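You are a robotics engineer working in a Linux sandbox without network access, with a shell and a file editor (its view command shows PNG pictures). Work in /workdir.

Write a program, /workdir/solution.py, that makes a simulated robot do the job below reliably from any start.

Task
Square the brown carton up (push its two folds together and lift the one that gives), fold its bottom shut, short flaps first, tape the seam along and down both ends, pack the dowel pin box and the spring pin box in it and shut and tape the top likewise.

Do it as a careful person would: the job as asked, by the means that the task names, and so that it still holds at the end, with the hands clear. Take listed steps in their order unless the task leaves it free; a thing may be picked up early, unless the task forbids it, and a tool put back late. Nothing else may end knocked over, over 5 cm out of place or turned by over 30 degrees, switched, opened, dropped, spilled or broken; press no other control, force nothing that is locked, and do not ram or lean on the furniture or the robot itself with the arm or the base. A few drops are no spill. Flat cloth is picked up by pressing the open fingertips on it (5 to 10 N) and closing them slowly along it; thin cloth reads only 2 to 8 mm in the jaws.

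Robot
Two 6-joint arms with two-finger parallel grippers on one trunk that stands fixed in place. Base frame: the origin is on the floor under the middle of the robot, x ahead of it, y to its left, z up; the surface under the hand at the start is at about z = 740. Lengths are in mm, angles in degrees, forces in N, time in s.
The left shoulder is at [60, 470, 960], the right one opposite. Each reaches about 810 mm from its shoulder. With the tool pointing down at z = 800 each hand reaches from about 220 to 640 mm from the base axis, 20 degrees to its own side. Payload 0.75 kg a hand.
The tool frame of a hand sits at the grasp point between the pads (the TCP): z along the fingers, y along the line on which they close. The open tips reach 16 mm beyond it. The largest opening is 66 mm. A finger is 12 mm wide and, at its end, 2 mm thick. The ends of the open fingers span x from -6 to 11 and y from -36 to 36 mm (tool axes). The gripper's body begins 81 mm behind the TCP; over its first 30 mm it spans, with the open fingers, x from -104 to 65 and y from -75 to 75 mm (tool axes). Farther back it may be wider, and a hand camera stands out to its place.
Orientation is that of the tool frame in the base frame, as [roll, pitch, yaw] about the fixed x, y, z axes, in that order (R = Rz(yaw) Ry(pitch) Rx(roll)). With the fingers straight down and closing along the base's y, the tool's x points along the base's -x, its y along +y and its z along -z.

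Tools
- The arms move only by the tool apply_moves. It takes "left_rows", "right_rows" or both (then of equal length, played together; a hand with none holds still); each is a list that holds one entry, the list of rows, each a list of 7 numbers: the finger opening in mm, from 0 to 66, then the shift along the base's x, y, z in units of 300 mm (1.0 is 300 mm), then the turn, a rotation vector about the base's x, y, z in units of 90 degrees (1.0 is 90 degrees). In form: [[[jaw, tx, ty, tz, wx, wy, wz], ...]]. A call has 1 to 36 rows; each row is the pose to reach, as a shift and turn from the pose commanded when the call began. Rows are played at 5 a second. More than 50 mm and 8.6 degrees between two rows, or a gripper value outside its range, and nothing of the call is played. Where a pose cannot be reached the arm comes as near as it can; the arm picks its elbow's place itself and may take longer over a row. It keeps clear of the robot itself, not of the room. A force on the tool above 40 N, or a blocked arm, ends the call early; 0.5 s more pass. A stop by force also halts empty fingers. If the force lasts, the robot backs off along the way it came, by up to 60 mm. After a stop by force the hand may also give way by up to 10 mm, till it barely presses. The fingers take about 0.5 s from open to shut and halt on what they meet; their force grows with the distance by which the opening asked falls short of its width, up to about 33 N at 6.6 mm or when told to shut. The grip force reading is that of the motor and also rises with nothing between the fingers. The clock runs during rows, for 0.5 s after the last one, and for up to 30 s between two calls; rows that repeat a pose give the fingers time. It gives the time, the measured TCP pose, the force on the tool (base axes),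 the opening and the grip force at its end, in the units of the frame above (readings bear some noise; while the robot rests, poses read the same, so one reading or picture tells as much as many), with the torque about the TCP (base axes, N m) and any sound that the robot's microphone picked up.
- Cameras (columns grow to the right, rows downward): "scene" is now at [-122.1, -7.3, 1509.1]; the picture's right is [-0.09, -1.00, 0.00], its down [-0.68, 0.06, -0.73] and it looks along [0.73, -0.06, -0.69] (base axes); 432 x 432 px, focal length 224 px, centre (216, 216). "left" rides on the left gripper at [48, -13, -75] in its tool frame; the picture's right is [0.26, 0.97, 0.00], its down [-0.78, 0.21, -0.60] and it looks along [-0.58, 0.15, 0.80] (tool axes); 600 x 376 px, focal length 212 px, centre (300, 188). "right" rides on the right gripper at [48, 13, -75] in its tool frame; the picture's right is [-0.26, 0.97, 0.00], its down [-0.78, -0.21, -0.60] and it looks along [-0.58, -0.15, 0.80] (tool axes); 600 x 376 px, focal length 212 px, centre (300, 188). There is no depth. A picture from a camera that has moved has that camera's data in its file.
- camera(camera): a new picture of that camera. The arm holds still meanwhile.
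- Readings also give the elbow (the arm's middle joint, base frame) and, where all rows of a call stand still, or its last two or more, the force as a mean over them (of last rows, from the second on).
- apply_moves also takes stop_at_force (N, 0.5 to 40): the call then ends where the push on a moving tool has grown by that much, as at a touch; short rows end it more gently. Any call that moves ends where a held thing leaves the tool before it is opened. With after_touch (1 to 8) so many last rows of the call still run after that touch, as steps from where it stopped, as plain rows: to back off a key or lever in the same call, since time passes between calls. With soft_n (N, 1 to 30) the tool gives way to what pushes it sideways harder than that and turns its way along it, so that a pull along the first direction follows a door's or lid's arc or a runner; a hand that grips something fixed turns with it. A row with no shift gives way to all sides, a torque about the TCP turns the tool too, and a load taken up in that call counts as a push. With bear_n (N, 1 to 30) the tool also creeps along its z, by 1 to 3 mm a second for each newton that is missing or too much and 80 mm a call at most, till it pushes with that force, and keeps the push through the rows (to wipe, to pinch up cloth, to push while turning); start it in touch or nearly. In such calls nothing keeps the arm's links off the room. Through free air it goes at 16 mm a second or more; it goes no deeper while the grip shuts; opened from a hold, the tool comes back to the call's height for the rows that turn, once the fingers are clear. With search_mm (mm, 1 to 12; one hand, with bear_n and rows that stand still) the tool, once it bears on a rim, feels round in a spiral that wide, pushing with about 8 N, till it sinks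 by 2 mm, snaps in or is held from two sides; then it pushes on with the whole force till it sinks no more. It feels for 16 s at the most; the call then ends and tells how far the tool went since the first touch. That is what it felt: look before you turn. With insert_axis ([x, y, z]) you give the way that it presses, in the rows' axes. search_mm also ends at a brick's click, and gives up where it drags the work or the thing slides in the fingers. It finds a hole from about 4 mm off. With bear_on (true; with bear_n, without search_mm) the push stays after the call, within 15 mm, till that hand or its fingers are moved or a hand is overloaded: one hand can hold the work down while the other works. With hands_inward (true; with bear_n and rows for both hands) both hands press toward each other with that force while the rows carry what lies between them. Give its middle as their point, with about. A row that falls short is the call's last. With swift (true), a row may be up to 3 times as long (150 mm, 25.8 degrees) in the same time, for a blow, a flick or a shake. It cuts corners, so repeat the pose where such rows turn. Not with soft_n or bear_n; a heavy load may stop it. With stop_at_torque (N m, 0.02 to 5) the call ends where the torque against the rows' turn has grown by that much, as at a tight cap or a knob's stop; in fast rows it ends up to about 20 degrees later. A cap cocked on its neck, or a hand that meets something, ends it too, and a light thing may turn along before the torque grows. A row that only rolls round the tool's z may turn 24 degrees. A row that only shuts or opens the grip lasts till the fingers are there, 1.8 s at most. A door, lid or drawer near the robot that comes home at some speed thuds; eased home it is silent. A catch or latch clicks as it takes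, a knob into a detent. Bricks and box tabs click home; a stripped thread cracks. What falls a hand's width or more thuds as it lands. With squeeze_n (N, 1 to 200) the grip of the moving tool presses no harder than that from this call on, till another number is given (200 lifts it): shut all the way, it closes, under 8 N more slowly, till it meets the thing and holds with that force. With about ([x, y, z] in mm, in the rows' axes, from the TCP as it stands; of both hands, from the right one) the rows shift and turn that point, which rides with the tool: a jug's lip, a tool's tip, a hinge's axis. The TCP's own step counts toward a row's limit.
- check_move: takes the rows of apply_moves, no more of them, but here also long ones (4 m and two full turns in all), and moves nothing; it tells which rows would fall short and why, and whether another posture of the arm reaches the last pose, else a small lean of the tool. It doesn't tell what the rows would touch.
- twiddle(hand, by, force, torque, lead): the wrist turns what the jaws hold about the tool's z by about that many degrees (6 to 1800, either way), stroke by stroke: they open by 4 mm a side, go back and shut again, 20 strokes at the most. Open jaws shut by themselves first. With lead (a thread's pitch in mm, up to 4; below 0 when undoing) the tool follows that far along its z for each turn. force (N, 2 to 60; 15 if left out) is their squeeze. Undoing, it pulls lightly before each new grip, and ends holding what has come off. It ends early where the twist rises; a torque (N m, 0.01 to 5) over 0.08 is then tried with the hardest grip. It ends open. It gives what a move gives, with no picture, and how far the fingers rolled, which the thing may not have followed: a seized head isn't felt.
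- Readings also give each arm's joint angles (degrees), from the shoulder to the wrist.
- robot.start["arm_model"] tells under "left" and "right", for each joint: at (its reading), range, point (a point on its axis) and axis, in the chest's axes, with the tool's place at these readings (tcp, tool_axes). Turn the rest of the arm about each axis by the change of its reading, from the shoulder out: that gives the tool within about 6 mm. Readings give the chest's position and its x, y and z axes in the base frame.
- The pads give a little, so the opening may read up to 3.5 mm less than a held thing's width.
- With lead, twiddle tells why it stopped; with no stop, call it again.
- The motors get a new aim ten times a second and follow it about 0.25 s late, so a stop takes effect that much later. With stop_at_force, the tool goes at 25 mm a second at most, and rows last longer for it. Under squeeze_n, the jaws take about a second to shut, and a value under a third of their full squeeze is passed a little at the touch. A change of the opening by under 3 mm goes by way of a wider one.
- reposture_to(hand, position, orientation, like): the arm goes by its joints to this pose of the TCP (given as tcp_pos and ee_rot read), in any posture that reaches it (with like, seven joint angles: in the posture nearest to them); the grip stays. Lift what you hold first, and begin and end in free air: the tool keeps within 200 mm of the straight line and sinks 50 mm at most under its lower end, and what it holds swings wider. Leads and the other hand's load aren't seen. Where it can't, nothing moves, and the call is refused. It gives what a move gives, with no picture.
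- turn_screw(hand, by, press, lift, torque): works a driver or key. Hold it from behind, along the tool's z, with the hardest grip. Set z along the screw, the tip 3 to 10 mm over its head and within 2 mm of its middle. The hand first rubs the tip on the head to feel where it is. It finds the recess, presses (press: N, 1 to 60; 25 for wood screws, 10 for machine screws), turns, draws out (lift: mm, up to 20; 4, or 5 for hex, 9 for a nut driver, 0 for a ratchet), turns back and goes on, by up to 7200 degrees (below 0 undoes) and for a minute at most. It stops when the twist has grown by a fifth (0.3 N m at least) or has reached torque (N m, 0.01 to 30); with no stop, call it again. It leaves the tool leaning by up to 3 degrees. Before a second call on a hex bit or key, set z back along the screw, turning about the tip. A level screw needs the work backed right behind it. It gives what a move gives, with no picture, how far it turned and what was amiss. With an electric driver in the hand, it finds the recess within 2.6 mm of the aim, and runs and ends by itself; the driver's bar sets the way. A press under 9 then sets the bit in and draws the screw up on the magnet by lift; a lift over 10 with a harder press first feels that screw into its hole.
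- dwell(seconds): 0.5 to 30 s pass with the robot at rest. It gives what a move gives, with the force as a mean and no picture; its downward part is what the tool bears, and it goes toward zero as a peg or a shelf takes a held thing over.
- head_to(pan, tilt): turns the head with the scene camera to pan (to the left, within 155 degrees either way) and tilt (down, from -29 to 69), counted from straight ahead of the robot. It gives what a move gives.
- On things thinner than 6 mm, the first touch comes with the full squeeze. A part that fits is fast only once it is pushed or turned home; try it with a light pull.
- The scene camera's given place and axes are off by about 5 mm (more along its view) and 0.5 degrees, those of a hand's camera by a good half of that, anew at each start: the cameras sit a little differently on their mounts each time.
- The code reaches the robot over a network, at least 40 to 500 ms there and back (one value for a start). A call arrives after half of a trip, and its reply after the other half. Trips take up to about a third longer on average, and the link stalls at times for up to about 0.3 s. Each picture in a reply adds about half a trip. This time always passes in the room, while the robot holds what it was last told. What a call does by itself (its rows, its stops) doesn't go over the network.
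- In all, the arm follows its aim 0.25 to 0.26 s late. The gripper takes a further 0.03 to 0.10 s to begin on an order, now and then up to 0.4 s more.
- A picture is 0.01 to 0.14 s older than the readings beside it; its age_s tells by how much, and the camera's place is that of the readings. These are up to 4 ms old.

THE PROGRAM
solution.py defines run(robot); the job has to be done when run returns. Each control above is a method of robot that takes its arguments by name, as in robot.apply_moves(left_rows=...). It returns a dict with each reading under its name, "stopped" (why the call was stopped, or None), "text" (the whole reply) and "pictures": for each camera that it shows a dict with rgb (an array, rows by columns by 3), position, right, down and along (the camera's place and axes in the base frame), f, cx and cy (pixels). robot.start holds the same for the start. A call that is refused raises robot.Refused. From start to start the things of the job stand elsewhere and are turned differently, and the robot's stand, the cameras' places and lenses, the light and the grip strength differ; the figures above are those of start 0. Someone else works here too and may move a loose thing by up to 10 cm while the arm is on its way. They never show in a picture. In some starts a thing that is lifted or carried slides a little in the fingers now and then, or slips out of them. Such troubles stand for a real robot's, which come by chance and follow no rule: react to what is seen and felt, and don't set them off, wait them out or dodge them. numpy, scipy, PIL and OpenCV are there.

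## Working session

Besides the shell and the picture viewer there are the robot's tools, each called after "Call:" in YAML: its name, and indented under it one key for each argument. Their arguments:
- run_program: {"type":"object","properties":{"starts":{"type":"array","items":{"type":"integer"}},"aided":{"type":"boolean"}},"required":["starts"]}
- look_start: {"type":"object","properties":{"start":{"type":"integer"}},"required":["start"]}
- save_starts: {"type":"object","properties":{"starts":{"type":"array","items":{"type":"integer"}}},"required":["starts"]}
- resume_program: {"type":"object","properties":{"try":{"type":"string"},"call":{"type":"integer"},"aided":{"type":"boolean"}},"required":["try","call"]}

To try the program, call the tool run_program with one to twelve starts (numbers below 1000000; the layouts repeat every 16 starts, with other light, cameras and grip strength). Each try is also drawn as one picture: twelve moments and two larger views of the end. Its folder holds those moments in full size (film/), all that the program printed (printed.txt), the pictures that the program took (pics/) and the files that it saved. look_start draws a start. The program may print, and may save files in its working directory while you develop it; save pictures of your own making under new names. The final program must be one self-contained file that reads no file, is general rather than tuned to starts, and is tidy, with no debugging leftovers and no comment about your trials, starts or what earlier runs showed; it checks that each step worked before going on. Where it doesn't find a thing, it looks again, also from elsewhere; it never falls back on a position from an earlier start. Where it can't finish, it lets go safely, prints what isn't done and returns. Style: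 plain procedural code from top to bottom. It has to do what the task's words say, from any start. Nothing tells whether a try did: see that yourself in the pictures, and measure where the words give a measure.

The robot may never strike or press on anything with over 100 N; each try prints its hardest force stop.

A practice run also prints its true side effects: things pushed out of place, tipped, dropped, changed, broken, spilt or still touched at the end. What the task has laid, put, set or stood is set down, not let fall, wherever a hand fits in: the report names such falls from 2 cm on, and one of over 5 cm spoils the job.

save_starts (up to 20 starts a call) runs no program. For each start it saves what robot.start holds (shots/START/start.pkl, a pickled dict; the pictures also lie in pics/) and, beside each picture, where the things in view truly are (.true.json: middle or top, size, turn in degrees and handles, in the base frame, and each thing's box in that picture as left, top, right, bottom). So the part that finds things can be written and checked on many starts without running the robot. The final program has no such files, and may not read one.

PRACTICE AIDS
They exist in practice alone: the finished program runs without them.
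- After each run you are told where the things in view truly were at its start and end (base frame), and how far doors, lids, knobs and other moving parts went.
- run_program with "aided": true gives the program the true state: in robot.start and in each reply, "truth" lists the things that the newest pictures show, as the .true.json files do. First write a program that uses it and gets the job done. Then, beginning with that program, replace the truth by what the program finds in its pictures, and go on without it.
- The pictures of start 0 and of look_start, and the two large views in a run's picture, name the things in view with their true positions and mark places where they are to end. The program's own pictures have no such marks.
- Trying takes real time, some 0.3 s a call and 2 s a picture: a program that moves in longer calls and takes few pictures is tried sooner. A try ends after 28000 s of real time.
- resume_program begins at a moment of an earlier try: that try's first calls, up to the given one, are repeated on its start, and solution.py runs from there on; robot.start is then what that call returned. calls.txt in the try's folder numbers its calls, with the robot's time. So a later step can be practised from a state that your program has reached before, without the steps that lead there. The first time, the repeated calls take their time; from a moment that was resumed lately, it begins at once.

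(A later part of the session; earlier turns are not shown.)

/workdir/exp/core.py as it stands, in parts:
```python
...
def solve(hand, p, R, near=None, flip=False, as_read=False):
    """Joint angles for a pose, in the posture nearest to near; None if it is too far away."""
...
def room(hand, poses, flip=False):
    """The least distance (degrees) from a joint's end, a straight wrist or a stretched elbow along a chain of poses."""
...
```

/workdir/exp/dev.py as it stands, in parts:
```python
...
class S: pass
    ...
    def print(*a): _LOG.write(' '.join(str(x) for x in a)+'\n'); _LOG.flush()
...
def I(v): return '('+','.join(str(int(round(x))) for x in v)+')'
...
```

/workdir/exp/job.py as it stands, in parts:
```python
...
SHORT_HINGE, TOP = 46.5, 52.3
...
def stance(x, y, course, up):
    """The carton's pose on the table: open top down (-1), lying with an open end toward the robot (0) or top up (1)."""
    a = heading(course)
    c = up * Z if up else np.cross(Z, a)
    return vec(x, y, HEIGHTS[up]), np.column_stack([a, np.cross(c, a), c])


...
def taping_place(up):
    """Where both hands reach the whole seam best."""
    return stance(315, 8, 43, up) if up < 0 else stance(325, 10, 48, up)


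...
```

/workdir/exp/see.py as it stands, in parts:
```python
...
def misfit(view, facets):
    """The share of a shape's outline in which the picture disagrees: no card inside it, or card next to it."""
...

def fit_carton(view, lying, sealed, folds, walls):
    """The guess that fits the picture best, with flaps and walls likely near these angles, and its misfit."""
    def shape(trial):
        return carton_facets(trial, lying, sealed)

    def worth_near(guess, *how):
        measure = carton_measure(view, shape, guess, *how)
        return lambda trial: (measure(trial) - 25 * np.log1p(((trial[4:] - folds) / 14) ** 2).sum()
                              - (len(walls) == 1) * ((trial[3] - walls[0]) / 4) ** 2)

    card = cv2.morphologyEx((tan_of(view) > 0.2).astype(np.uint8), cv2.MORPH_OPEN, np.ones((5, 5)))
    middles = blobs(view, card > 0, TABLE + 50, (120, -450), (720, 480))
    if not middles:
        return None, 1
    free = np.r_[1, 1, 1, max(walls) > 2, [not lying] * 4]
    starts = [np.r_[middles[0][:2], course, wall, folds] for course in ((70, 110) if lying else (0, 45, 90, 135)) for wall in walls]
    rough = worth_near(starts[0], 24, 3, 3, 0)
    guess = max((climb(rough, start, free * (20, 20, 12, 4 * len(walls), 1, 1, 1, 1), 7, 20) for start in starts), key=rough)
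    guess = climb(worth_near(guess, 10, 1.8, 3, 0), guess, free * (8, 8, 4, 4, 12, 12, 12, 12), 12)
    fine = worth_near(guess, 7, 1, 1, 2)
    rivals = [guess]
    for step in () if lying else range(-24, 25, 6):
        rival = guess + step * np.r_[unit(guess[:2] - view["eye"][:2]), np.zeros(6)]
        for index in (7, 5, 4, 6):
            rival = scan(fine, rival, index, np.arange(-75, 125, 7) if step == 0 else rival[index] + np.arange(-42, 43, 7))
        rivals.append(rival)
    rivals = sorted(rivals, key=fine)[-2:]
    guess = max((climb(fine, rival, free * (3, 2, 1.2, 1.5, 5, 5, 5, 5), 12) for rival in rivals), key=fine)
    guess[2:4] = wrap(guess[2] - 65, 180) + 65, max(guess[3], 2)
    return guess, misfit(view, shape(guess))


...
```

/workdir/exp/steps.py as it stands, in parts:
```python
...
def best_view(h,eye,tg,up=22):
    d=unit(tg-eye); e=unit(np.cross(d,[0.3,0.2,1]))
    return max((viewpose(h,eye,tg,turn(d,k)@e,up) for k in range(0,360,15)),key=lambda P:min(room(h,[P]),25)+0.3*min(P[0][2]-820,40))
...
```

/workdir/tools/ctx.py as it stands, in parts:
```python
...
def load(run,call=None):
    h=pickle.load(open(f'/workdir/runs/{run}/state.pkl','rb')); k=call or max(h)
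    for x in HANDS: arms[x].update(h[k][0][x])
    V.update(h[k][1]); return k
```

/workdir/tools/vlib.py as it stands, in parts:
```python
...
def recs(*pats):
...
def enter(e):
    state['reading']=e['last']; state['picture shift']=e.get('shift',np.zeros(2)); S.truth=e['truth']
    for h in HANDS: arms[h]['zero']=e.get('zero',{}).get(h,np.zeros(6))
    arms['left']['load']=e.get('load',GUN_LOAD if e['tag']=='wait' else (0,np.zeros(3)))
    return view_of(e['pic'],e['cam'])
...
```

```bash
cd /workdir && cat exp/dev.py exp/steps.py exp/m1.py exp/c3.py tools/b.sh tools/vlib.py
```

```text
import pickle, os, copy
np.set_printoptions(precision=1, suppress=True, linewidth=200)
class S: pass
_LOG=open('log.txt','w') if __name__!='offline' else None
if _LOG:
    def print(*a): _LOG.write(' '.join(str(x) for x in a)+'\n'); _LOG.flush()
V={}
def I(v): return '('+','.join(str(int(round(x))) for x in v)+')'
def upd(r):
    if 'truth' in r:
        new={t['name'].replace('brown carton ',''):t for t in r['truth']}; anyc=any('carton' in t['name'] for t in new.values())
        S.truth={**{k:t for k,t in S.truth.items() if not(anyc and 'carton' in t['name'])},**new}
def mark(): S.hist[S.call]=copy.deepcopy((arms,V,{k:v for k,v in state.items() if k not in('robot','reading')}))
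_call=call; _play=play
def call(name,**a):
    r=_call(name,**a); S.call+=1; upd(r); mark()
    S.reads[S.call]=dict({k:v for k,v in r.items() if k not in('pictures','truth','text')},truth=S.truth)
    odd=[f'{k}: {v}' for k,v in r.items() if not k.startswith(('left_','right_','left joints','right joints','chest','head','time','truth','pictures','text','stop','taken'))]
    if odd: print('   '+' '.join(o[:110] for o in odd if 'stops so far' not in o).replace('heard: ','~'))
    if name=='camera':
        c=a['camera']; P=r['pictures'][c]; tag=getattr(S,'tag',None) or __import__('sys')._getframe(2).f_code.co_name; S.tag=None
        S.rec.append(dict(tag=tag,cam=c,pic=P,call=S.call,truth=S.truth,zero={h:arms[h]['zero'] for h in HANDS},load=arms['left']['load'],shift=state['picture shift'],last={k:v for k,v in state['reading'].items() if k not in('pictures','truth','text')}))
    if r.get('stopped'): print(f'   [{S.call}] STOP',r['stopped'][:90])
    return r
def play(*a,**k):
    ok=_play(*a,**k); mark(); return ok
def pic(c,tag=None):
    S.tag=tag; return look(c)
def st(tag='',hands=HANDS):
    s=f"[{S.call}] {tag}:"
    for h in hands:
        p,R=pose_of(h); o=float(reading(h,'opening'))
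        s+=f" {h[0].upper()} {I(p)} d{I(p-goal_of(h)[0])} F{I(reading(h,'force'))}"+(f" o{o}" if abs(o-arms[h]['jaw'])>1 else '')
    print(s)
def cart():
    T=S.truth; th=[T[n]['now'] if n!='back wall' else 180-T[n]['now'] for n in('left wall','right wall','back wall') if n in T]
    th=np.mean(th) if th else 90; d=vec(-cos(th),sin(th),0); n=vec(sin(th),cos(th),0)
    L0,R0=vec(100,0,0),vec(-100,0,0)
    W={'front':vec(0,-1.75,0),'right':R0+70*d-1.75*n,'left':L0+70*d+1.75*n,'back':140*d+vec(0,1.75,0)}
    P={'right':R0,'back':R0+140*d,'left':L0+140*d}; M=[];O=[]
    for w,c in W.items():
        k='brown carton' if w=='front' else w+' wall'
        if k in T:
            M.append(c);O.append(T[k]['centre'])
            if w in P: M.append(P[w]);O.append(T[k]['pivot'])
        for e,s in(('top',1),('bottom',-1)):
            k=f'{w} {e} flap'
            if k in T: M.append(c+Z*s*(50.5 if w in('front','back') else 46.5));O.append(T[k]['pivot'])
    if len(M)<3 or np.linalg.matrix_rank(np.array(M)-np.mean(M,0),tol=1)<2:
        t=T['brown carton']; a=heading(t['yaw']+180); p=vec(*t['centre']); print('     (front wall only)',t)
        up=0 if p[2]<760 else 1 if p[2]<830 else -1
        c=up*Z if up else np.cross(a,Z); R=np.column_stack([a,np.cross(c,a),c]); return p+71.75*R[:,1]*(1 if up==0 else V.get('fs',1)),R,th
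    M=np.array(M);O=np.array(O,float)
    R=Rotation.align_vectors(O-O.mean(0),M-M.mean(0))[0].as_matrix()
    return O.mean(0)+R@(70*d-M.mean(0)),R,th
def cs(tag=''):
    try: p,R,th=cart()
    except Exception: print('     no carton'); return
    fl=' '.join(''.join(w[0] for w in n.split()[:2])+f"={t['now']:.0f}" for n,t in sorted(S.truth.items()) if 'flap' in n and abs(t['now'])>1.5)
    print(f'     {tag} C{I(p)} a{I(100*R[:,0])} c{I(100*R[:,2])} th{th:.0f} {fl}')
def tr(*names):
    print('      ',' '.join(f"{n[-7:]}:"+I(t.get('centre',t.get('top')))+''.join(f" {k}{t[k]:.0f}" for k in('yaw','tilt') if k in t) for n,t in S.truth.items() if n in names))
def run(robot):
    S.hist={}; S.reads={}; S.call=0; S.rec=[]; S.truth={}
    state['robot']=robot; state['reading']=robot.start; upd(robot.start)
    if RESUME:
        S.call=RESUME[1]; f=f'/workdir/{RESUME[0]}/state.pkl'
        if os.path.exists(f): S.hist=pickle.load(open(f,'rb'))
    saved=S.hist.get(S.call)
    if 'left_tcp_pos' not in robot.start: call('dwell',seconds=0.5)
    if saved and len(saved)>=2:
        if len(saved)>2: state.update(saved[2])
        for h in HANDS: arms[h].update(saved[0][h])
        V.update(saved[1])
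    else:
        for h in HANDS:
            adopt(h); arms[h]['jaw']=float(np.clip(reading(h,'opening'),0,66))
    try: main()
    except Exception:
        import traceback; print('EXC',' | '.join(f'{f.name}:{f.line[:60]}' for f in traceback.extract_tb(__import__('sys').exc_info()[2])[-3:]),traceback.format_exc().splitlines()[-1])
    finally:
        mark(); pickle.dump(S.rec,open('rec.pkl','wb')); pickle.dump(S.hist,open('state.pkl','wb')); pickle.dump(S.reads,open('reads.pkl','wb'))
FIT=[0,0]
def cam_axes(h):
    s=SIDE[h]; C=np.array([[0.26*s,0.97,0],[-0.78,0.21*s,-0.60],[-0.58,0.15*s,0.80]]).T
    U,_,W=np.linalg.svd(C); return vec(48,-13*s,-75),U@W
def viewpose(h,eye,target,down,up=25):
    c,C=cam_axes(h); W=frame(target-eye,down)@rx(-up); R=W@C.T
    return eye-R@c,R

def best_view(h,eye,tg,up=22):
    d=unit(tg-eye); e=unit(np.cross(d,[0.3,0.2,1]))
    return max((viewpose(h,eye,tg,turn(d,k)@e,up) for k in range(0,360,15)),key=lambda P:min(room(h,[P]),25)+0.3*min(P[0][2]-820,40))
def gun_true():
    g=S.truth.get('red tape gun')
    if not g or 'handles' not in g: return None
    C=np.array(g['centre'],float); H=np.array(g['handles'][0],float); gy=-pose_of('left')[1][:,1]
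    gx=unit(C-H-20*gy); G0=np.column_stack([gx,unit(gy-gx*(gx@gy)),unit(np.cross(gx,gy))])
    f=lambda w:(lambda G:np.r_[G@vec(93,20,0)-(C-H),(np.degrees(np.arccos(G[2,2]))-g['tilt'])*2,5*(G[:,1]-gy)])(matrix(w)@G0)
    G=matrix(least_squares(f,np.zeros(3)).x)@G0
    return H+G@vec(236,-26,0),G
def true_pose():
    p,R,th=cart(); R=R if R[0,0]+R[1,0]>0 else R@rz(180)
    return p,R
def true_stance():
    p,R=true_pose(); return stance(p[0],p[1],bearing(R[:,0]),int(round(R[2,2])))
def true_flat():
    t=S.truth['inside']; R=rz(t['yaw']+90); return vec(*t['top'][:2],750)+R@vec(45,-70,0),R
def wall(): return cart()[2]
def gs(carton,tag,hold):
    r=gun_true(); p,R=felt('left'); t=carton[1][:,0]; A=np.array([t,np.cross(Z,t),Z]); c=cart()[0]+TOP*Z
    ro,G=r
    print(f"[{S.call}] {tag} felt{I(A@(p+R@hold[0]-carton[0]-TOP*Z))} true{I(A@(ro-c))} al{np.degrees(np.arctan2(-G[2,0],-G[:,0]@t)):.0f} gz{I(np.degrees([G[:,2]@t,G[2,2]]))}")
def true_gun():
    g=S.truth['red tape gun']; R=rz(g['yaw']-2); return vec(*g['handles'][0]),R
def true_box(n):
    t=S.truth[n+' pin box']; return vec(*t['centre'][:2],BOX_TOP),rz(t['yaw'])
def look0(tag=None):
    pic('scene',tag); call('dwell',seconds=.5); cs('@'+(tag or ''))

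def dbg_carry(k,pose,n):
    p,R,th=cart(); R=R if R[:,0]@pose[1][:,0]>0 else R@rz(180); a=pose[1][:,0]
    F=(reading('left','force')-reading('right','force'))@a/2
    S.line=(S.line if k else '   ')+f" [{k} F{F:.0f} g{(tip_of('left')-tip_of('right'))@a:.0f} th{th:.0f} w{I(np.degrees(rotvec(R@pose[1].T)))}]"*(k%3==0 or k==n-1)
    if k==n-1 or (tip_of('left')-tip_of('right'))@a<190: print(S.line,I(p-pose[0]))

def hang_true():
    ro,G=gun_true(); p,R=felt('left'); return I(R.T@(ro-p))+I(np.degrees(rotvec(R.T@G@GUN_HOLD[1].T)))
def see_hold():
    ro,G=gun_true(); p,R=felt('left'); print('   hold',hang_true()); return R.T@(ro-p),R.T@G

def see_ends():
    c=true_stance(); t=c[1][:,0]; top=c[0]+TOP*Z
    for h,k in(('left',1),('right',-1)):
        P=best_view(h,top+k*t*215+Z*(45 if k>0 else 75)+(k<0)*np.cross(t,Z)*60,top+k*t*100-Z*25)
        try:
            come_over({h:P}); move(**{h:P}); pic(h,'end'); park(h)
        except Trouble as e: print(e)
def stage(k,name):
    if V.get('stage',0)>k or k>STOP: return False
    V['stage']=k; mark(); print(f'== {k} {name} @{S.call}'); return True
STOP=99
def to_taping(up,squeeze):
    target=taping_place(up); want=bearing(target[1][:,0]); off=0
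    for k in range(2):
        slew(true_stance(),(target[0],rz(off)@target[1]),squeeze); look('slewed')
        off=want-bearing(true_stance()[1][:,0])
        if abs(off)<6 and np.linalg.norm(true_stance()[0]-target[0])<20: break
def main():
    if RESUME: look('resume')
    if stage(0,'slide'):
        call('head_to',pan=5,tilt=52); park(); look('start'); V['home']=V['gun']=gun=true_gun()
        if gun[0][1]<150:
            take_gun(gun); V['gun']=gun=vec(455,159,769),np.eye(3); put_gun(V['gun']); look('gun'); tr('red tape gun')
        y=min(gun[0][1]-180,50)-170
        x=min([345]+[(b[0]+BOX_OUTLINE@b[1].T)[:,0].min()-130 for b in map(true_box,('dowel','spring')) if abs(b[0][1]-y)<220]); spot=vec(max(x,300),y,FLAT_TOP),np.eye(3)
        for _ in range(3):
            f=true_flat(); print(I(f[0]),round(bearing(f[1][:,0])))
            if np.abs(f[0]-spot[0]).max()<15 and angle(f[1])<8: break
            slide_flat(f,spot); look('flat')
    y=-45
    if stage(1,'square'): 
        for a in((20,2),(25,1.5),(25,2.6),(20,2)):
            square_up(true_flat(),*a); look('tube')
            if wall()>45: break
    if stage(2,'down'): stand_up(true_stance(),stance(340,y,88,-1)); look('down')
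    if stage(3,'short'): fold_short_flaps(true_stance()); look('short')
    if stage(4,'long'): fold_long_flaps(true_stance(),False); look('long')
    if stage(5,'slew'): to_taping(-1,4)
    if stage(6,'tape'): hold_flaps(true_stance()); look('held'); take_gun(true_gun()); tape_seam(true_stance()); put_gun(V['gun']); look('taped'); tr('red tape gun')
    if stage(7,'slew'): slew(true_stance(),stance(345,y,88,-1)); look('back')
    if stage(8,'lie'): lay_down(true_stance(),stance(365,y,90,0)); look('lying')
    if stage(9,'up'): stand_up(true_stance(),stance(326,y+15,87,1)); look('up')
    if stage(10,'spread'): spread_flaps(true_stance()); look('spread')
    for k in range(2):
        if stage(11+k,'box'):
            for _ in range(4):
                c=true_stance(); todo=[n for n in('dowel','spring') if np.linalg.norm((true_box(n)[0]-c[0])[:2])>90]
                fixed=gun_blocks(true_gun())+open_carton_blocks(c)
                (w,h,spot,back,free),n=max(((plan_fetch(true_box(n),fixed+[box_block(true_box(o)) for o in todo if o!=n]),n) for n in todo),key=lambda o:o[0][0])
                b=true_box(n); print('! ',n,I(b[0][:2]),h[0],I(spot[:2]),round(free))
                if np.linalg.norm(spot-b[0])<1: break
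                rake(h,b[0],spot); look()
            if k==0: V['slot']=SIDE[h]
            pack(h,b,back,c,V['slot']*(1-2*k)); look('packed'); c=true_stance(); print('! in',[I((true_box(n)[0]-c[0])@c[1][:,:2])+str(S.truth[n+' pin box']['centre'][2]) for n in('dowel','spring')])
    if stage(13,'short'): fold_short_flaps(true_stance()); look('short')
    if stage(14,'long'): fold_long_flaps(true_stance(),True); look('long')
    if stage(15,'slew'): to_taping(1,7)
    if stage(16,'tape'): hold_flaps(true_stance()); look('held'); take_gun(true_gun()); tape_seam(true_stance()); put_gun(V['gun']); look('taped'); tr('red tape gun')
    if stage(17,'end'):
        if np.linalg.norm(V['gun'][0]-V['home'][0])>1:
            slew(true_stance(),stance(345,-95,88,1),7); look('away'); take_gun(true_gun()); put_gun(V['home']); look('home')
        see_ends()
def main():
    call('head_to',pan=5,tilt=52); park(); look0('start'); gun=true_gun()
    y=min(max(gun[0][1],159)-180,50)-170
    spot=vec(335,y,FLAT_TOP),np.eye(3)
    slide_flat(true_flat(),spot); v=pic('scene','flat'); call('dwell',seconds=.5)
    g,m=fit_carton(v,True,False,np.zeros(4),(2,)); f=true_flat(); print('before',I(g[:2]-f[0][:2]))
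    calibrate((vec(*g[:2],FLAT_TOP),))
    g,m=fit_carton(look(),True,False,np.zeros(4),(2,)); print('after',I(g[:2]-f[0][:2]))
#!/bin/bash
# build: b.sh eN [try call]
cd /workdir
if [ -n "$2" ]; then R="('$2',$3)"; else R=None; fi
(cat exp/core.py; echo "RESUME=$R"; cat exp/dev.py exp/steps.py exp/job.py exp/see.py exp/$1.py) > solution.py
python -m py_compile solution.py
import os
os.environ['OMP_NUM_THREADS']=os.environ['OPENBLAS_NUM_THREADS']='1'
exec(open('/workdir/tools/ctx.py').read()); carton_shape=lambda *a:carton_facets(*a)
import time,collections,glob
def recs(*pats):
    global print
    out=[]; p=print; print=lambda *a:None
    for pat in pats:
      for d in sorted(glob.glob(f'/workdir/runs/{pat}*')):
        if not os.path.exists(d+'/rec.pkl'): continue
        for k,r in enumerate(pickle.load(open(d+'/rec.pkl','rb'))):
            S.truth=r['truth']; r.update(run=os.path.basename(d),k=k)
            try: r['cart']=cart()
            except Exception: r['cart']=None
            out.append(r)
    print=p; return out
def enter(e):
    state['reading']=e['last']; state['picture shift']=e.get('shift',np.zeros(2)); S.truth=e['truth']
    for h in HANDS: arms[h]['zero']=e.get('zero',{}).get(h,np.zeros(6))
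    arms['left']['load']=e.get('load',GUN_LOAD if e['tag']=='wait' else (0,np.zeros(3)))
    return view_of(e['pic'],e['cam'])
def true_guess(e):
    p,R,th=e['cart']; lying=abs(R[2,2])<.5; T=e['truth']
    a=R[:,0]*np.sign(R[0,0]+R[1,0]); course=bearing(a)
    c=np.cross(Z,heading(course)) if lying else Z; A=np.column_stack([heading(course),np.cross(c,heading(course)),c])
    d=A.T@R@vec(-cos(th),sin(th),0); d*=np.sign(d[1]); wall=th if lying else bearing(d)
    folds=np.full(4,np.nan); other=[]
    for n,t in T.items():
        if 'flap' in n:
            l=A.T@(vec(*t['pivot'])-p)
            if l[2]>0:
                short=n.split()[0] in('left','right'); folds[(0 if l[0]>0 else 2) if short else (1 if l[1]>0 else 3)]=t['now']
            else: other.append(t['now'])
    sealed=e['tag']=='lying' or (not lying and p[2]<830)
    return np.r_[p[:2],course,wall,folds],lying,sealed
def draw(view,facets,scale=5,img=None,colour=(0,255,255),box=None):
    im=view['rgb'][:,:,::-1].astype(np.uint8) if img is None else img
    pts=project(view,np.r_[facets[:,0],facets.sum(1)]); c=((pts.min(0)+pts.max(0))/2).astype(int); w,h=box or (48,40)
    x0,y0=max(c[0]-w,0),max(c[1]-h,0); im=cv2.resize(im[y0:y0+2*h,x0:x0+2*w],None,fx=scale,fy=scale,interpolation=cv2.INTER_CUBIC)
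    yy,xx=np.mgrid[:im.shape[0],:im.shape[1]]; px=np.stack([(xx+.5)/scale-.5+x0,(yy+.5)/scale-.5+y0],-1).reshape(-1,2)
    L=facet_seen(view,rays_of(view,px).T.astype(np.float32),np.r_[facets,PLATE]).reshape(im.shape[:2])
    E=np.zeros(L.shape,bool); E[1:]|=L[1:]!=L[:-1]; E[:,1:]|=L[:,1:]!=L[:,:-1]; E&=((xx+yy)//2%2==0)
    im[E]=colour; return im
def hulls(view,solids,scale=5,box=(40,30),centre=None,img=None):
    im=view['rgb'][:,:,::-1].astype(np.uint8) if img is None else np.repeat(np.clip(128+127*img,0,255).astype(np.uint8)[...,None],3,2)
    if box:
        pts=project(view,np.concatenate(solids)); c=(((pts.min(0)+pts.max(0))/2) if centre is None else centre).astype(int); x0,y0=max(c[0]-box[0],0),max(c[1]-box[1],0); im=im[y0:y0+2*box[1],x0:x0+2*box[0]]
    else: x0=y0=0
    im=cv2.resize(im,None,fx=scale,fy=scale,interpolation=cv2.INTER_CUBIC if scale>1 else cv2.INTER_AREA)
    for s in solids: cv2.polylines(im,[cv2.convexHull((((project(view,s)-[x0,y0]+.5)*scale-.5)*4).clip(-2e4,2e4).astype(np.int32))],True,(0,255,0),1,cv2.LINE_AA,2)
    return im
def sheet(ims,cols,labels=None,out='/workdir/view/a.png'):
    import sys; sys.path.insert(0,'/workdir/tools'); from mont import mont; mont(ims,cols,1,out,labels)
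__name__='__main__'
```

```bash
cd /workdir && cat tools/v2.py tools/ctx.py tools/s2.sh tools/dry.py; ls runs | tail -30 | tr '\n' ' '
```

```text
exec(open('/workdir/tools/vlib.py').read()); D=pickle.load(open('/tmp/vdata.pkl','rb'))
import warnings; warnings.simplefilter('ignore')
from multiprocessing import Pool
NOM={'start':(2,[0]*4),'flat':(2,[0]*4),'tube':(90,[0]*4),'down':(90,[0]*4),'short':(90,[90,0,90,0]),'long':(90,[90,48,90,48]),'slewed':(90,[90,48,90,48]),'taped':(90,[90]*4),'back':(90,[90]*4),'lying':(90,[0]*4),'up':(90,[0]*4),'spread':(90,[-20,-65,-20,-20]),'packed':(90,[-20,-65,-20,-20])}
def one(i):
    e=D[i]; v=view_of(e['pic']); g,ly,se=true_guess(e); w,f=NOM[e['tag']]
    if e['tag']=='short' and se: f=[90,-65,90,-20]
    if se and e['tag'] in('short','packed') and g[5]>-30: f=[f[0],-10,*f[2:]]
    t=time.time(); p,m=fit_carton(v,ly,se,np.array(f,float),(4,35,85) if e['tag']=='tube' else (w,))
    return i,p-g,time.time()-t,p,m
idx=[i for i,e in enumerate(D) if e['tag'] in NOM and e['cart'] is not None and e['run'][:3] in sys.argv[1].split(',') and (len(sys.argv)<3 or e['tag'] in sys.argv[2].split(','))]
R=Pool(2).map(one,idx); pickle.dump(R,open('/tmp/v2.pkl','wb'))
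print('time',np.mean([r[2] for r in R]))
st_=lambda i:D[i]['run'].split('start')[1]
off={s:np.median([r[1][:3] for r in R if st_(r[0])==s],0) for s in {st_(r[0]) for r in R}}
print({s:I(o) for s,o in off.items()})
for t in NOM:
    E=np.array([r[1]-np.r_[off[st_(r[0])],[0]*5] for r in R if D[r[0]]['tag']==t])
    if len(E): print(f'{t:7}',len(E),'med',I(np.nan_to_num(np.nanmedian(E,0))),'rms',np.sqrt(np.nanmean(E**2,0))[:4],'max',I(np.nan_to_num(np.nanmax(np.abs(E),0))),'misfit',np.round(100*max(r[4] for r in R if D[r[0]]['tag']==t),1))
import sys
__name__='offline'
exec(open('/workdir/exp/core.py').read()); RESUME=None
exec(open('/workdir/exp/dev.py').read()); exec(open('/workdir/exp/steps.py').read()); exec(open('/workdir/exp/job.py').read()); exec(open('/workdir/exp/see.py').read())
def load(run,call=None):
    h=pickle.load(open(f'/workdir/runs/{run}/state.pkl','rb')); k=call or max(h)
    for x in HANDS: arms[x].update(h[k][0][x])
    V.update(h[k][1]); return k
#!/bin/bash
/workdir/tools/s.sh $1 | sed -E 's/! (spring|dowel) \([-0-9,]+\) [lr] \([-0-9,]+\) [0-9]+//g; s/ bt=-[56][0-9] ft=-[12][0-9]( lt=-[12][0-9] rt=-[12][0-9])?//g; s/ (bb|bt)=(4[0-9]|5[0-3]) (fb|ft)=5[0-3]//g; s/ c\([-0-9,]+\)//g; s/ a\((-?[0-9]+),[-0-9,]+\)/\1/g; s/C\(([0-9]+),(-?[0-9]+),[0-9]+\)/\1,\2:/g; s/ ! in \[[^]]*\]//g; s/EXC [^|]*\|[^|]*\|[^|]*Trouble/EXC/; s/ +/ /g'
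# dry run: reach of a step without the simulator
exec(open('/workdir/tools/ctx.py').read())
import builtins
LOW={}
def _upd():
    r={}
    for h in HANDS:
        q=arms[h]['q']; m,pt=arms[h]['load']; p,R=links(h,q-m*LOAD_BEND*levers(h,q,pt))[:2]
        r.update({h+'_tcp_pos':p,h+'_ee_rot':Rotation.from_matrix(R).as_euler('xyz',degrees=True),h+'_joint angles':np.insert(q,2,0),h+'_opening':arms[h]['jaw'],h+'_force':np.zeros(3),h+'_grip_force':0})
    state['reading']=r
def play(plan,hold=0,pushes=None,**o):
    for h,Q in plan.items():
        last=arms[h]['q']
        for q in Q:
            l=LOW.setdefault(h,[99,99,0,0]); s=np.minimum(q-LIMITS[:,0],LIMITS[:,1]-q)
            if s.min()<l[0]: l[0]=s.min(); l[3]=int(s.argmin())
            l[1]=min(l[1],q[2]); l[2]=max(l[2],np.abs(q-last).max()); last=q
        arms[h]['q']=Q[-1]
    _upd(); return True
def call(name,**a):
    _upd(); return dict(state['reading'],stopped=None,text='')
def nothing(*a,**k): return ''
st=cs=tr=gs=pic=dbg_carry=wall=hang_true=print=nothing
def see_hold(): return GUN_HOLD
def touch_down(*hands): return {h:TABLE for h in hands}
def dry(f,*a,**k):
    LOW.clear()
    for h in HANDS: arms[h].update(q=vec(20,0,88,0,90,0),jaw=66,load=(0,np.zeros(3)),bias=np.zeros(6),way=np.zeros(6))
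    _upd()
    try: f(*a,**k)
    except Trouble as e:
        import traceback; return 'X'+str(e)[4]+str([t.lineno for t in traceback.extract_tb(e.__traceback__)][1:-1])
    return ' '.join(f'{h[0]}{l[0]:.0f}q{l[3]}/{l[1]:.0f}'+(f'!{l[2]:.0f}' if l[2]>16 else '') for h,l in LOW.items())
out=builtins.print
```

```bash
cd /workdir && for d in runs/086* runs/084*; do echo $d; awk '/== 15/,/== 16/' $d/log.txt | grep -E "@slewed|EXC|STOP" | cut -c1-110; awk '/== 14/,/== 15/' $d/log.txt | grep "@long" | cut -c1-110; done
```

```text
runs/086_start10
     @slewed C(306,25,792) a(64,76,0) c(0,0,100) th88 bt=51 ft=50 lb=90 lt=98 rt=93
EXC move:return play({h: p[1:] for h, p in plan.items()}, hold, **opt | play:ok=_play(*a,**k); mark(); return 
     @long C(327,-9,792) a(-11,99,0) c(0,0,100) th88 bb=90 bt=51 fb=90 ft=50 lt=98 rt=93
runs/086_start12
     @slewed C(328,12,792) a(68,73,0) c(0,0,100) th87 bt=46 ft=50 lt=93
     @long C(335,-24,792) a(-2,100,0) c(0,0,100) th87 bt=46 fb=90 ft=50 lt=93 rb=90 rt=95
runs/086_start15
     @slewed C(324,12,792) a(69,72,0) c(0,0,100) th87 bt=48 ft=50 lb=90 lt=95 rt=95
     @long C(332,-43,792) a(9,100,0) c(0,0,100) th87 bt=48 fb=90 ft=50 lb=90 lt=95 rb=90 rt=95
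runs/086_start6
runs/086_start7
     @slewed C(316,17,792) a(68,73,0) c(0,0,100) th87 bt=47 ft=50 lb=90 lt=95 rt=94
     @long C(336,-14,792) a(9,100,0) c(0,0,100) th87 bt=47 fb=90 ft=50 lt=95 rb=90 rt=94
runs/086_start8
     @slewed C(303,34,792) a(76,65,0) c(0,0,100) th88 bt=53 fb=90 ft=50 lb=90 lt=100 rb=90 rt=94
EXC move:return play({h: p[1:] for h, p in plan.items()}, hold, **opt | play:ok=_play(*a,**k); mark(); return 
     @long C(275,1,792) a(2,100,0) c(0,0,100) th88 bt=53 ft=50 lt=100 rb=90 rt=94
runs/084_start1
     @slewed C(325,10,792) a(72,70,0) c(0,0,100) th88 bb=90 bt=45 fb=90 ft=50 lb=90 lt=88 rt=88
     @long C(329,-14,792) a(8,100,0) c(0,0,100) th88 bt=45 fb=90 ft=50 lt=88 rb=90 rt=88
runs/084_start10
     @slewed C(298,34,792) a(70,72,0) c(0,0,100) th88 bt=50 ft=50 lb=90 lt=95 rt=88
     @long C(327,-12,792) a(-17,99,0) c(0,0,100) th88 bb=90 bt=50 fb=90 ft=50 lt=95 rt=88
runs/084_start12
runs/084_start15
runs/084_start7
runs/084_start9
     @slewed C(317,15,792) a(69,73,0) c(0,0,100) th87 bb=90 bt=46 ft=50 lb=90 lt=96 rt=92
     @long C(336,-40,792) a(-7,100,0) c(0,0,100) th87 bb=90 bt=46 fb=90 ft=50 lb=90 lt=96 rb=90 rt=92
```

```bash
cd /workdir && python - <<'E'
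import re
s=open('exp/see.py').read()
s=s.replace('''def fit_carton(view, lying, sealed, folds, walls):
    """The guess that fits the picture best, with flaps and walls likely near these angles, and its misfit."""''','''def fit_carton(view, lying, sealed, folds, walls, courses):
    """The guess that fits the picture best, with flaps, walls and course likely near these angles, and its misfit."""''')
s=s.replace("for course in ((70, 110) if lying else (0, 45, 90, 135)) for wall in walls]","for course in courses for wall in walls]")
open('exp/see.py','w').write(s)
E
cat > tools/v9.py <<'E'
exec(open('/workdir/tools/vlib.py').read()); D=recs('086')
import warnings; warnings.simplefilter('ignore')
from multiprocessing import Pool
CASES={'tube':(1,0,[0]*4),'down':(0,0,[0]*4),'back':(0,0,[90]*4),'lying':(1,1,[0]*4),'up':(0,1,[0]*4)}
def one(i):
    e=D[i]; v=enter(e)
    return e['tag'],[round(100*fit_carton(v,l,s,np.array(f,float),(90,),(90,))[1]) for l,s,f in CASES.values()]
idx=[i for i,e in enumerate(D) if e['tag'] in CASES]
R=Pool(2).map(one,idx)
for t in CASES: print(t,[r[1] for r in R if r[0]==t])
E
time python tools/v9.py
```

```text
tube [[2, 3, 2, 10, 9], [0, 1, 1, 12, 7], [11, 4, 10, 6, 5], [11, 5, 10, 6, 5], [1, 2, 1, 13, 8], [5, 4, 8, 4, 4], [1, 3, 2, 11, 9], [2, 2, 2, 12, 9]]
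down [[7, 2, 5, 16, 15], [1, 0, 21, 16, 10], [2, 0, 18, 16, 12], [4, 1, 16, 16, 14], [4, 1, 20, 18, 14]]
back [[13, 3, 1, 1, 1], [18, 6, 6, 6, 6], [10, 2, 2, 2, 2], [12, 4, 4, 3, 3], [12, 6, 6, 7, 6]]
lying [[15, 4, 1, 0, 0], [13, 3, 2, 0, 0], [11, 5, 2, 2, 2], [11, 2, 1, 1, 1], [12, 8, 4, 3, 3]]
up [[14, 1, 1, 0, 1], [12, 0, 0, 0, 0], [11, 3, 2, 2, 2], [11, 2, 2, 2, 2], [12, 3, 3, 3, 3]]
real	1m57.478s
user	3m13.376s
sys	0m3.294s
```

```bash
cd /workdir && python - <<'E'
s=open('exp/see.py').read()
s=s.replace('''likely near these angles, and its misfit."""''','''likely near these angles; its worth and misfit."""''')
s=s.replace("        return None, 1\n","        return None, -np.inf, 1\n")
s=s.replace("    return guess, misfit(view, shape(guess))","    return guess, worth_near(guess, 12, 1, 1, 2)(guess), misfit(view, shape(guess))")
open('exp/see.py','w').write(s)
E
cat > tools/v9.py <<'E'
exec(open('/workdir/tools/vlib.py').read()); D=recs('086')
import warnings; warnings.simplefilter('ignore')
from multiprocessing import Pool
CASES={'tube':(1,0,[0]*4),'down':(0,0,[0]*4),'back':(0,0,[90]*4),'lying':(1,1,[0]*4),'up':(0,1,[0]*4)}
RIV={'tube':['down'],'down':['tube'],'back':['lying','up'],'lying':['back','up'],'up':['lying','back']}
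def one(i):
    e=D[i]; v=enter(e)
    w=[fit_carton(v,CASES[k][0],CASES[k][1],np.array(CASES[k][2],float),(90,),(90,))[1] for k in [e['tag']]+RIV[e['tag']]]
    return e['tag'],[round(100*x/w[0]) for x in w[1:]]
idx=[i for i,e in enumerate(D) if e['tag'] in CASES]
R=Pool(2).map(one,idx)
for t in CASES: print(t,RIV[t],[r[1] for r in R if r[0]==t])
E
time python tools/v9.py
```

```text
tube ['down'] [[95], [92], [109], [109], [92], [99], [97], [95]]
down ['tube'] [[87], [86], [88], [85], [84]]
back ['lying', 'up'] [[96, 103], [92, 97], [94, 97], [96, 99], [94, 100]]
lying ['back', 'up'] [[93, 101], [92, 99], [90, 98], [95, 102], [88, 98]]
up ['lying', 'back'] [[88, 95], [86, 97], [87, 97], [86, 95], [83, 96]]
real	0m55.126s
user	1m35.270s
sys	0m2.124s
```

```bash
cd /workdir && cat tools/w12.py; cat > /tmp/a.py <<'E'
exec(open('/workdir/tools/ctx.py').read())
for c in (taping_place(-1),taping_place(1),stance(340,-5,48,1),stance(305,30,38,1),stance(330,-10,52,-1)):
    t=c[1][:,0]; top=c[0]+TOP*Z; A=np.array([t,np.cross(Z,t),Z])
    P=best_view('left',top+t*215+Z*45,top+t*100-Z*25)
    print(I(A@(P[0]+16*P[1][:,2]-top)),I(100*A@P[1][:,2]),I(100*A@P[1][:,1]),round(room('left',[P])),I(solve('left',*P)))
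E
python /tmp/a.py
```

```text
exec(open('/workdir/tools/vlib.py').read())
D=recs('08[3-6]')
OFF={'7':(-2,-1),'15':(1,-4),'12':(5,-3),'1':(-9,-1),'8':(5,-11),'9':(6,3),'10':(0,-7),'3':(-4,3),'6':(4,0),'214':(-7,-12),'5':(0,0)}
for e in D[::-1]:
    s=e['run'].split('start')[1]
    if e['tag'] not in('taped','end') or not e['cart']: continue
    v=enter(e); C=true_stance(); t=C[1][:,0]; l=np.cross(Z,t); top=C[0]+TOP*Z
    leg=lambda k:top+k*103.5*t-np.arange(12,45,8)[:,None]*Z
    if e['cam']=='scene':
        P=vec(340,0,800); e['shift']=project(v,P+vec(*OFF[s],0))-project(v,P); v=enter(e)
        w,b=taped(v,top+np.arange(-90,91,20)[:,None]*t,l); w2,b2=taped(v,leg(-1),l); print(e['run'][:3],s,I(100*w),I(100*b[:5]),'near',I(100*w2))
    else: print(e['run'][:3],s,e['cam'],I(100*taped(v,leg(SIDE[e['cam']]),l)[0]))
(128,25,-5) (-82,-25,-52) (-57,17,81) 16 (25,33,89,61,78,131)
(124,23,1) (-78,-24,-58) (-57,-14,81) 18 (26,35,96,62,67,143)
(124,23,1) (-78,-24,-58) (-57,-14,81) 16 (26,38,90,61,68,147)
(122,21,4) (-76,-22,-62) (-55,-31,78) 16 (26,38,87,53,76,154)
(130,25,-9) (-84,-25,-48) (-54,34,77) 18 (25,30,97,68,70,119)
```

```bash
cd /workdir && cat runs/08[4-6]*/log.txt | grep -E "\] (shut|end):" | sed -E 's/.*\] (shut|end).*F\([-0-9,]+\)/\1/' | sort | uniq -c | sort -k2 | awk '{printf "%s:%s%s ", $1,$2,$3}'; echo; cat runs/08[4-6]*/log.txt | grep lifted | awk '{print $2,$4}' | tr '\n' ' ' | cut -c1-1800; echo; grep -h "\[0 F" runs/086*/log.txt | cut -c1-220 | head -12; grep -h span runs/08[4-6]*/log.txt | awk '{printf "%d>%d:%d ", $2,$3,$4}'; python - <<'E'
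import pickle
R=pickle.load(open('/workdir/runs/086_start7/reads.pkl','rb'))
print([R[k].get('left_opening') for k in range(8,40)])
E
```

```text
2:endo2.0 5:endo2.2 2:endo2.3 6:endo2.4 4:endo2.5 4:endo2.6 3:endo2.7 1:shuto2.1 1:shuto2.3 2:shuto2.4 8:shuto2.5 2:shuto2.6 4:shuto2.7 4:shuto2.8 2:shuto2.9 2:shuto3.0 1:shuto44.4 1:shuto44.6 1:shuto44.7 4:shuto44.8 6:shuto44.9 1:shuto45.0 1:shuto45.1 1:shuto45.2 1:shuto45.3 1:shuto46.0 1:shuto46.7 
21.6 (139,35,132)(0,-2,4) 21.5 (144,31,129)(-3,-1,0) 21.9 (138,37,135)(1,-2,6) 21.8 (143,34,131)(-1,-1,2) 21.8 (138,37,135)(-2,-2,3) 21.7 (138,36,137)(1,-2,5) 21.7 (139,36,135)(0,-2,4) 21.6 (143,37,133)(-1,-1,4) 22.0 (137,34,134)(1,-2,5) 22.0 (142,31,135)(1,-1,3) 22.2 (138,34,136)(2,-2,5) 22.2 (139,37,137)(0,-1,4) 21.8 (139,28,132)(-4,-2,-2) 21.8 (139,29,134)(-2,-2,-1) 21.8 (138,34,135)(0,-2,2) 21.7 (139,37,136)(-2,-2,1) 21.7 (153,43,125)(-4,1,-1) 21.7 (156,42,123)(-2,2,1) 21.7 (136,50,135)(0,-1,9) 21.6 (141,53,131)(-1,0,8) 21.9 (134,49,136)(-2,-3,7) 21.8 (133,58,136)(-3,-2,8) 21.9 (138,35,136)(2,-2,6) 21.9 (144,33,136)(1,-1,4) 21.8 (142,29,132)(-3,-2,-2) 21.8 (143,29,133)(-2,-1,-1) 21.9 (134,30,134)(-3,-3,-1) 21.9 (138,29,133)(-2,-2,-1) 22.1 (141,33,131)(-3,-2,-2) 22.1 (143,35,130)(-2,-1,0) 21.8 (139,34,132)(-2,-2,0) 21.8 (143,36,129)(-2,-1,0) 21.5 (149,44,129)(-4,0,0) 21.7 (155,41,126)(-3,1,0) 22.0 (150,43,127)(0,1,3) 21.9 (158,47,118)(-3,2,1) 22.1 (144,55,127)(2,1,10) 22.1 (152,37,125)(3,2,6) 

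    [0 F11 g210 th87 w(0,0,1)] [3 F2 g209 th87 w(0,0,3)] [6 F-1 g208 th87 w(0,0,7)] [9 F6 g210 th87 w(0,0,7)] [11 F2 g210 th87 w(0,0,7)] (6,-5,-1)
    [0 F8 g210 th87 w(0,0,3)] [3 F4 g209 th87 w(0,0,4)] [6 F3 g211 th87 w(0,0,7)] [7 F2 g211 th87 w(0,0,7)] (4,-3,-1)
    [0 F9 g210 th88 w(0,0,3)] [3 F3 g209 th88 w(0,0,4)] [6 F6 g209 th88 w(0,0,1)] [9 F3 g210 th88 w(0,0,1)] [10 F3 g210 th88 w(0,0,2)] (-3,2,-1)
    [0 F14 g210 th88 w(0,0,0)] [3 F9 g208 th88 w(-1,0,0)] [6 F15 g204 th88 w(-3,-3,0)] [9 F17 g207 th88 w(-4,-5,2)] [12 F16 g208 th88 w(-4,-5,4)] [15 F16 g209 th88 w(-3,-5,6)] [16 F16 g209 th88 w(-2,-4,5)] (13,1,8)
    [0 F13 g212 th88 w(0,0,0)] [3 F6 g210 th88 w(0,0,0)] [6 F3 g211 th88 w(0,0,3)] [9 F9 g210 th88 w(0,0,2)] [11 F7 g210 th88 w(0,0,2)] (-19,16,-4)
    [0 F14 g214 th87 w(0,0,4)] [3 F5 g214 th87 w(0,0,4)] [6 F9 g216 th87 w(0,0,4)] [9 F5 g214 th87 w(0,0,4)] [10 F1 g214 th87 w(0,0,4)] (1,2,-1)
    [0 F11 g214 th87 w(0,0,4)] [3 F3 g215 th87 w(0,0,4)] [6 F5 g216 th87 w(0,0,3)] [9 F3 g214 th87 w(0,0,4)] [10 F2 g214 th87 w(0,0,3)] (-6,1,-1)
    [0 F17 g211 th90 w(0,0,0)] [3 F10 g210 th90 w(-1,1,-1)] [6 F18 g213 th90 w(5,1,-1)] [9 F18 g212 th90 w(7,1,-1)] [12 F17 g210 th90 w(9,1,-4)] [15 F16 g209 th90 w(7,1,-6)] [16 F16 g209 th90 w(5,0,-5)] (10,-1,12)
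    [0 F16 g214 th87 w(0,0,-1)] [3 F8 g214 th87 w(0,0,-1)] [6 F3 g216 th87 w(0,0,-1)] [9 F8 g214 th87 w(0,0,-1)] [10 F7 g214 th87 w(0,0,-1)] (3,3,-4)
    [0 F13 g212 th87 w(0,0,3)] [3 F5 g212 th87 w(0,0,3)] [6 F11 g212 th87 w(0,0,4)] [9 F6 g214 th87 w(0,0,4)] [10 F3 g214 th87 w(0,0,3)] (2,-2,-1)
    [0 F11 g213 th87 w(0,0,3)] [3 F4 g213 th87 w(0,0,4)] [6 F6 g212 th87 w(0,0,3)] [9 F3 g212 th87 w(0,0,3)] [10 F3 g212 th87 w(0,0,3)] (-13,-1,-1)
    [0 F16 g210 th87 w(0,0,0)] [3 F10 g210 th87 w(-2,0,-1)] [6 F18 g210 th87 w(0,-1,1)] [9 F19 g210 th87 w(1,-1,1)] [12 F17 g210 th87 w(1,-1,1)] [15 F16 g210 th87 w(2,-1,1)] [16 F15 g210 th87 w(2,-1,1)] (3,0,2)
343>326:35 346>328:36 340>326:36 343>327:35 339>322:36 346>329:34 346>328:36 340>327:36 342>328:35 351>348:2 350>332:37 340>323:36 344>326:37 346>328:35 340>327:35 342>342:2 342>342:2 342>327:34 351>348:2 351>349:2 339>324:35 344>327:36 [0.0, 0.0, 0.0, 0.0, 0.0, 0.0, 0.0, 0.0, 0.0, 0.0, 0.0, None, 0.0, 0.0, 0.0, 0.0, 0.0, 0.0, 0.0, 0.0, 0.0, 0.0, 0.0, 0.0, 0.0, 0.0, 0.0, 0.0, 0.0, 0.0, 0.0, 0.0]
```

```bash
cd /workdir && awk '/== 10/,/== 13/' runs/086_start8/log.txt | cut -c1-170 | head -24; cat tools/w8.py | head -30
```

```text
== 10 spread @303
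      C(327,-2,792) a(11,99,0) c(0,0,100) th88 lb=96 lt=-16 rb=94 rt=-24
     @spread C(252,1,792) a(-2,100,0) c(0,0,100) th88 bt=-11 ft=-22 lt=-16 rt=-23
== 11 box @329
!  spring (585,-167) r (545,-190) 87
[336] raked: R (540,-192,791) d(0,1,3) F(15,9,4)
     @ C(252,2,792) a(-2,100,0) c(0,0,100) th88 bt=-11 ft=-22 lt=-16 rt=-23
!  spring (542,-191) r (542,-191) 99
[350] shut: R (542,-196,774) d(1,-1,-2) F(-3,-2,6) o44.8
       pin box:(594,82,757) yaw-163 tilt0 pin box:(543,-191,757) yaw-100 tilt0
[355] enter: R (248,-27,912) d(-1,0,0) F(7,16,-2) o44.8
       pin box:(594,82,757) yaw-163 tilt0 pin box:(253,-29,893) yaw-179 tilt7
      C(252,1,792) a(-2,100,0) c(0,0,100) th88 bt=-11 fb=90 ft=-22 lb=95 lt=-16 rb=94 rt=-23
[357] (30, 70): R (247,-26,859) d(-2,1,2) F(0,2,2) o44.8
[358] (33, 35): R (249,-30,823) d(-1,-1,1) F(0,2,3) o44.8
[359] (33, 12): R (249,-27,812) d(0,3,13) F(-2,-4,15) o44.8
[360] (26, 5): R (248,-16,809) d(-1,7,17) F(-6,-15,14) o44.8
[361] (26, -2): R (247,-12,807) d(-2,11,22) F(-2,-2,21) o44.8
       pin box:(594,82,757) yaw-163 tilt0 pin box:(250,-11,763) yaw-177 tilt8
      C(262,14,792) a(-3,100,0) c(0,0,100) th88 ft=-22 lt=-16 rt=-23
     @packed C(262,14,792) a(-3,100,0) c(0,0,100) th88 ft=-22 lt=-16 rt=-23
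! in ['(58,-334)757.0', '(-25,13)763.0']
== 12 box @367
!  dowel (594,82) l (470,90) 12
exec(open('/workdir/tools/vlib.py').read())
D=recs('086','085','084')
OFF={'7':(-2,-1),'15':(1,-4),'12':(5,-3),'1':(-9,-1),'8':(5,-11),'9':(6,3),'10':(0,-7)}
DQ={'10':[.3,1,-.4,-2.5,1.9,-.1],'8':[1.1,1.5,-1,-5.5,.8,-3.2]}
ims=[];L=[];seen=collections.Counter()
for e in D:
    s=e['run'].split('start')[1]
    if e['tag']=='wait' and seen[s]<4:
        seen[s]+=1; v=enter(e); P=vec(340,0,800); e['shift']=project(v,P+vec(*OFF[s],0))-project(v,P); e['zero']={'left':np.array(DQ.get(s,[0]*6),float)}; v=enter(e)
        t=time.time(); h=find_held_gun(v,GUN_HOLD); ro,G=gun_true(); p,R=felt('left'); A=rz(45).T
        print(s,h and (I(A@(p+R@h[0]-ro)),I(np.degrees(rotvec(R@h[1]@G.T)))),'nominal',I(A@(p+R@GUN_HOLD[0]-ro)),I(FIT),round(time.time()-t,1))
        h=h or GUN_HOLD; so=[placed((p+R@(h[0]-h[1]@ROLLER),R@h[1]),x) for x in(HANDLE,HUB,ROLL,TAPE_RUN)]
        if seen[s]<3: ims.append(hulls(v,so,4,(54,48))); L.append(s)
sheet(ims[:8],4,L)
```

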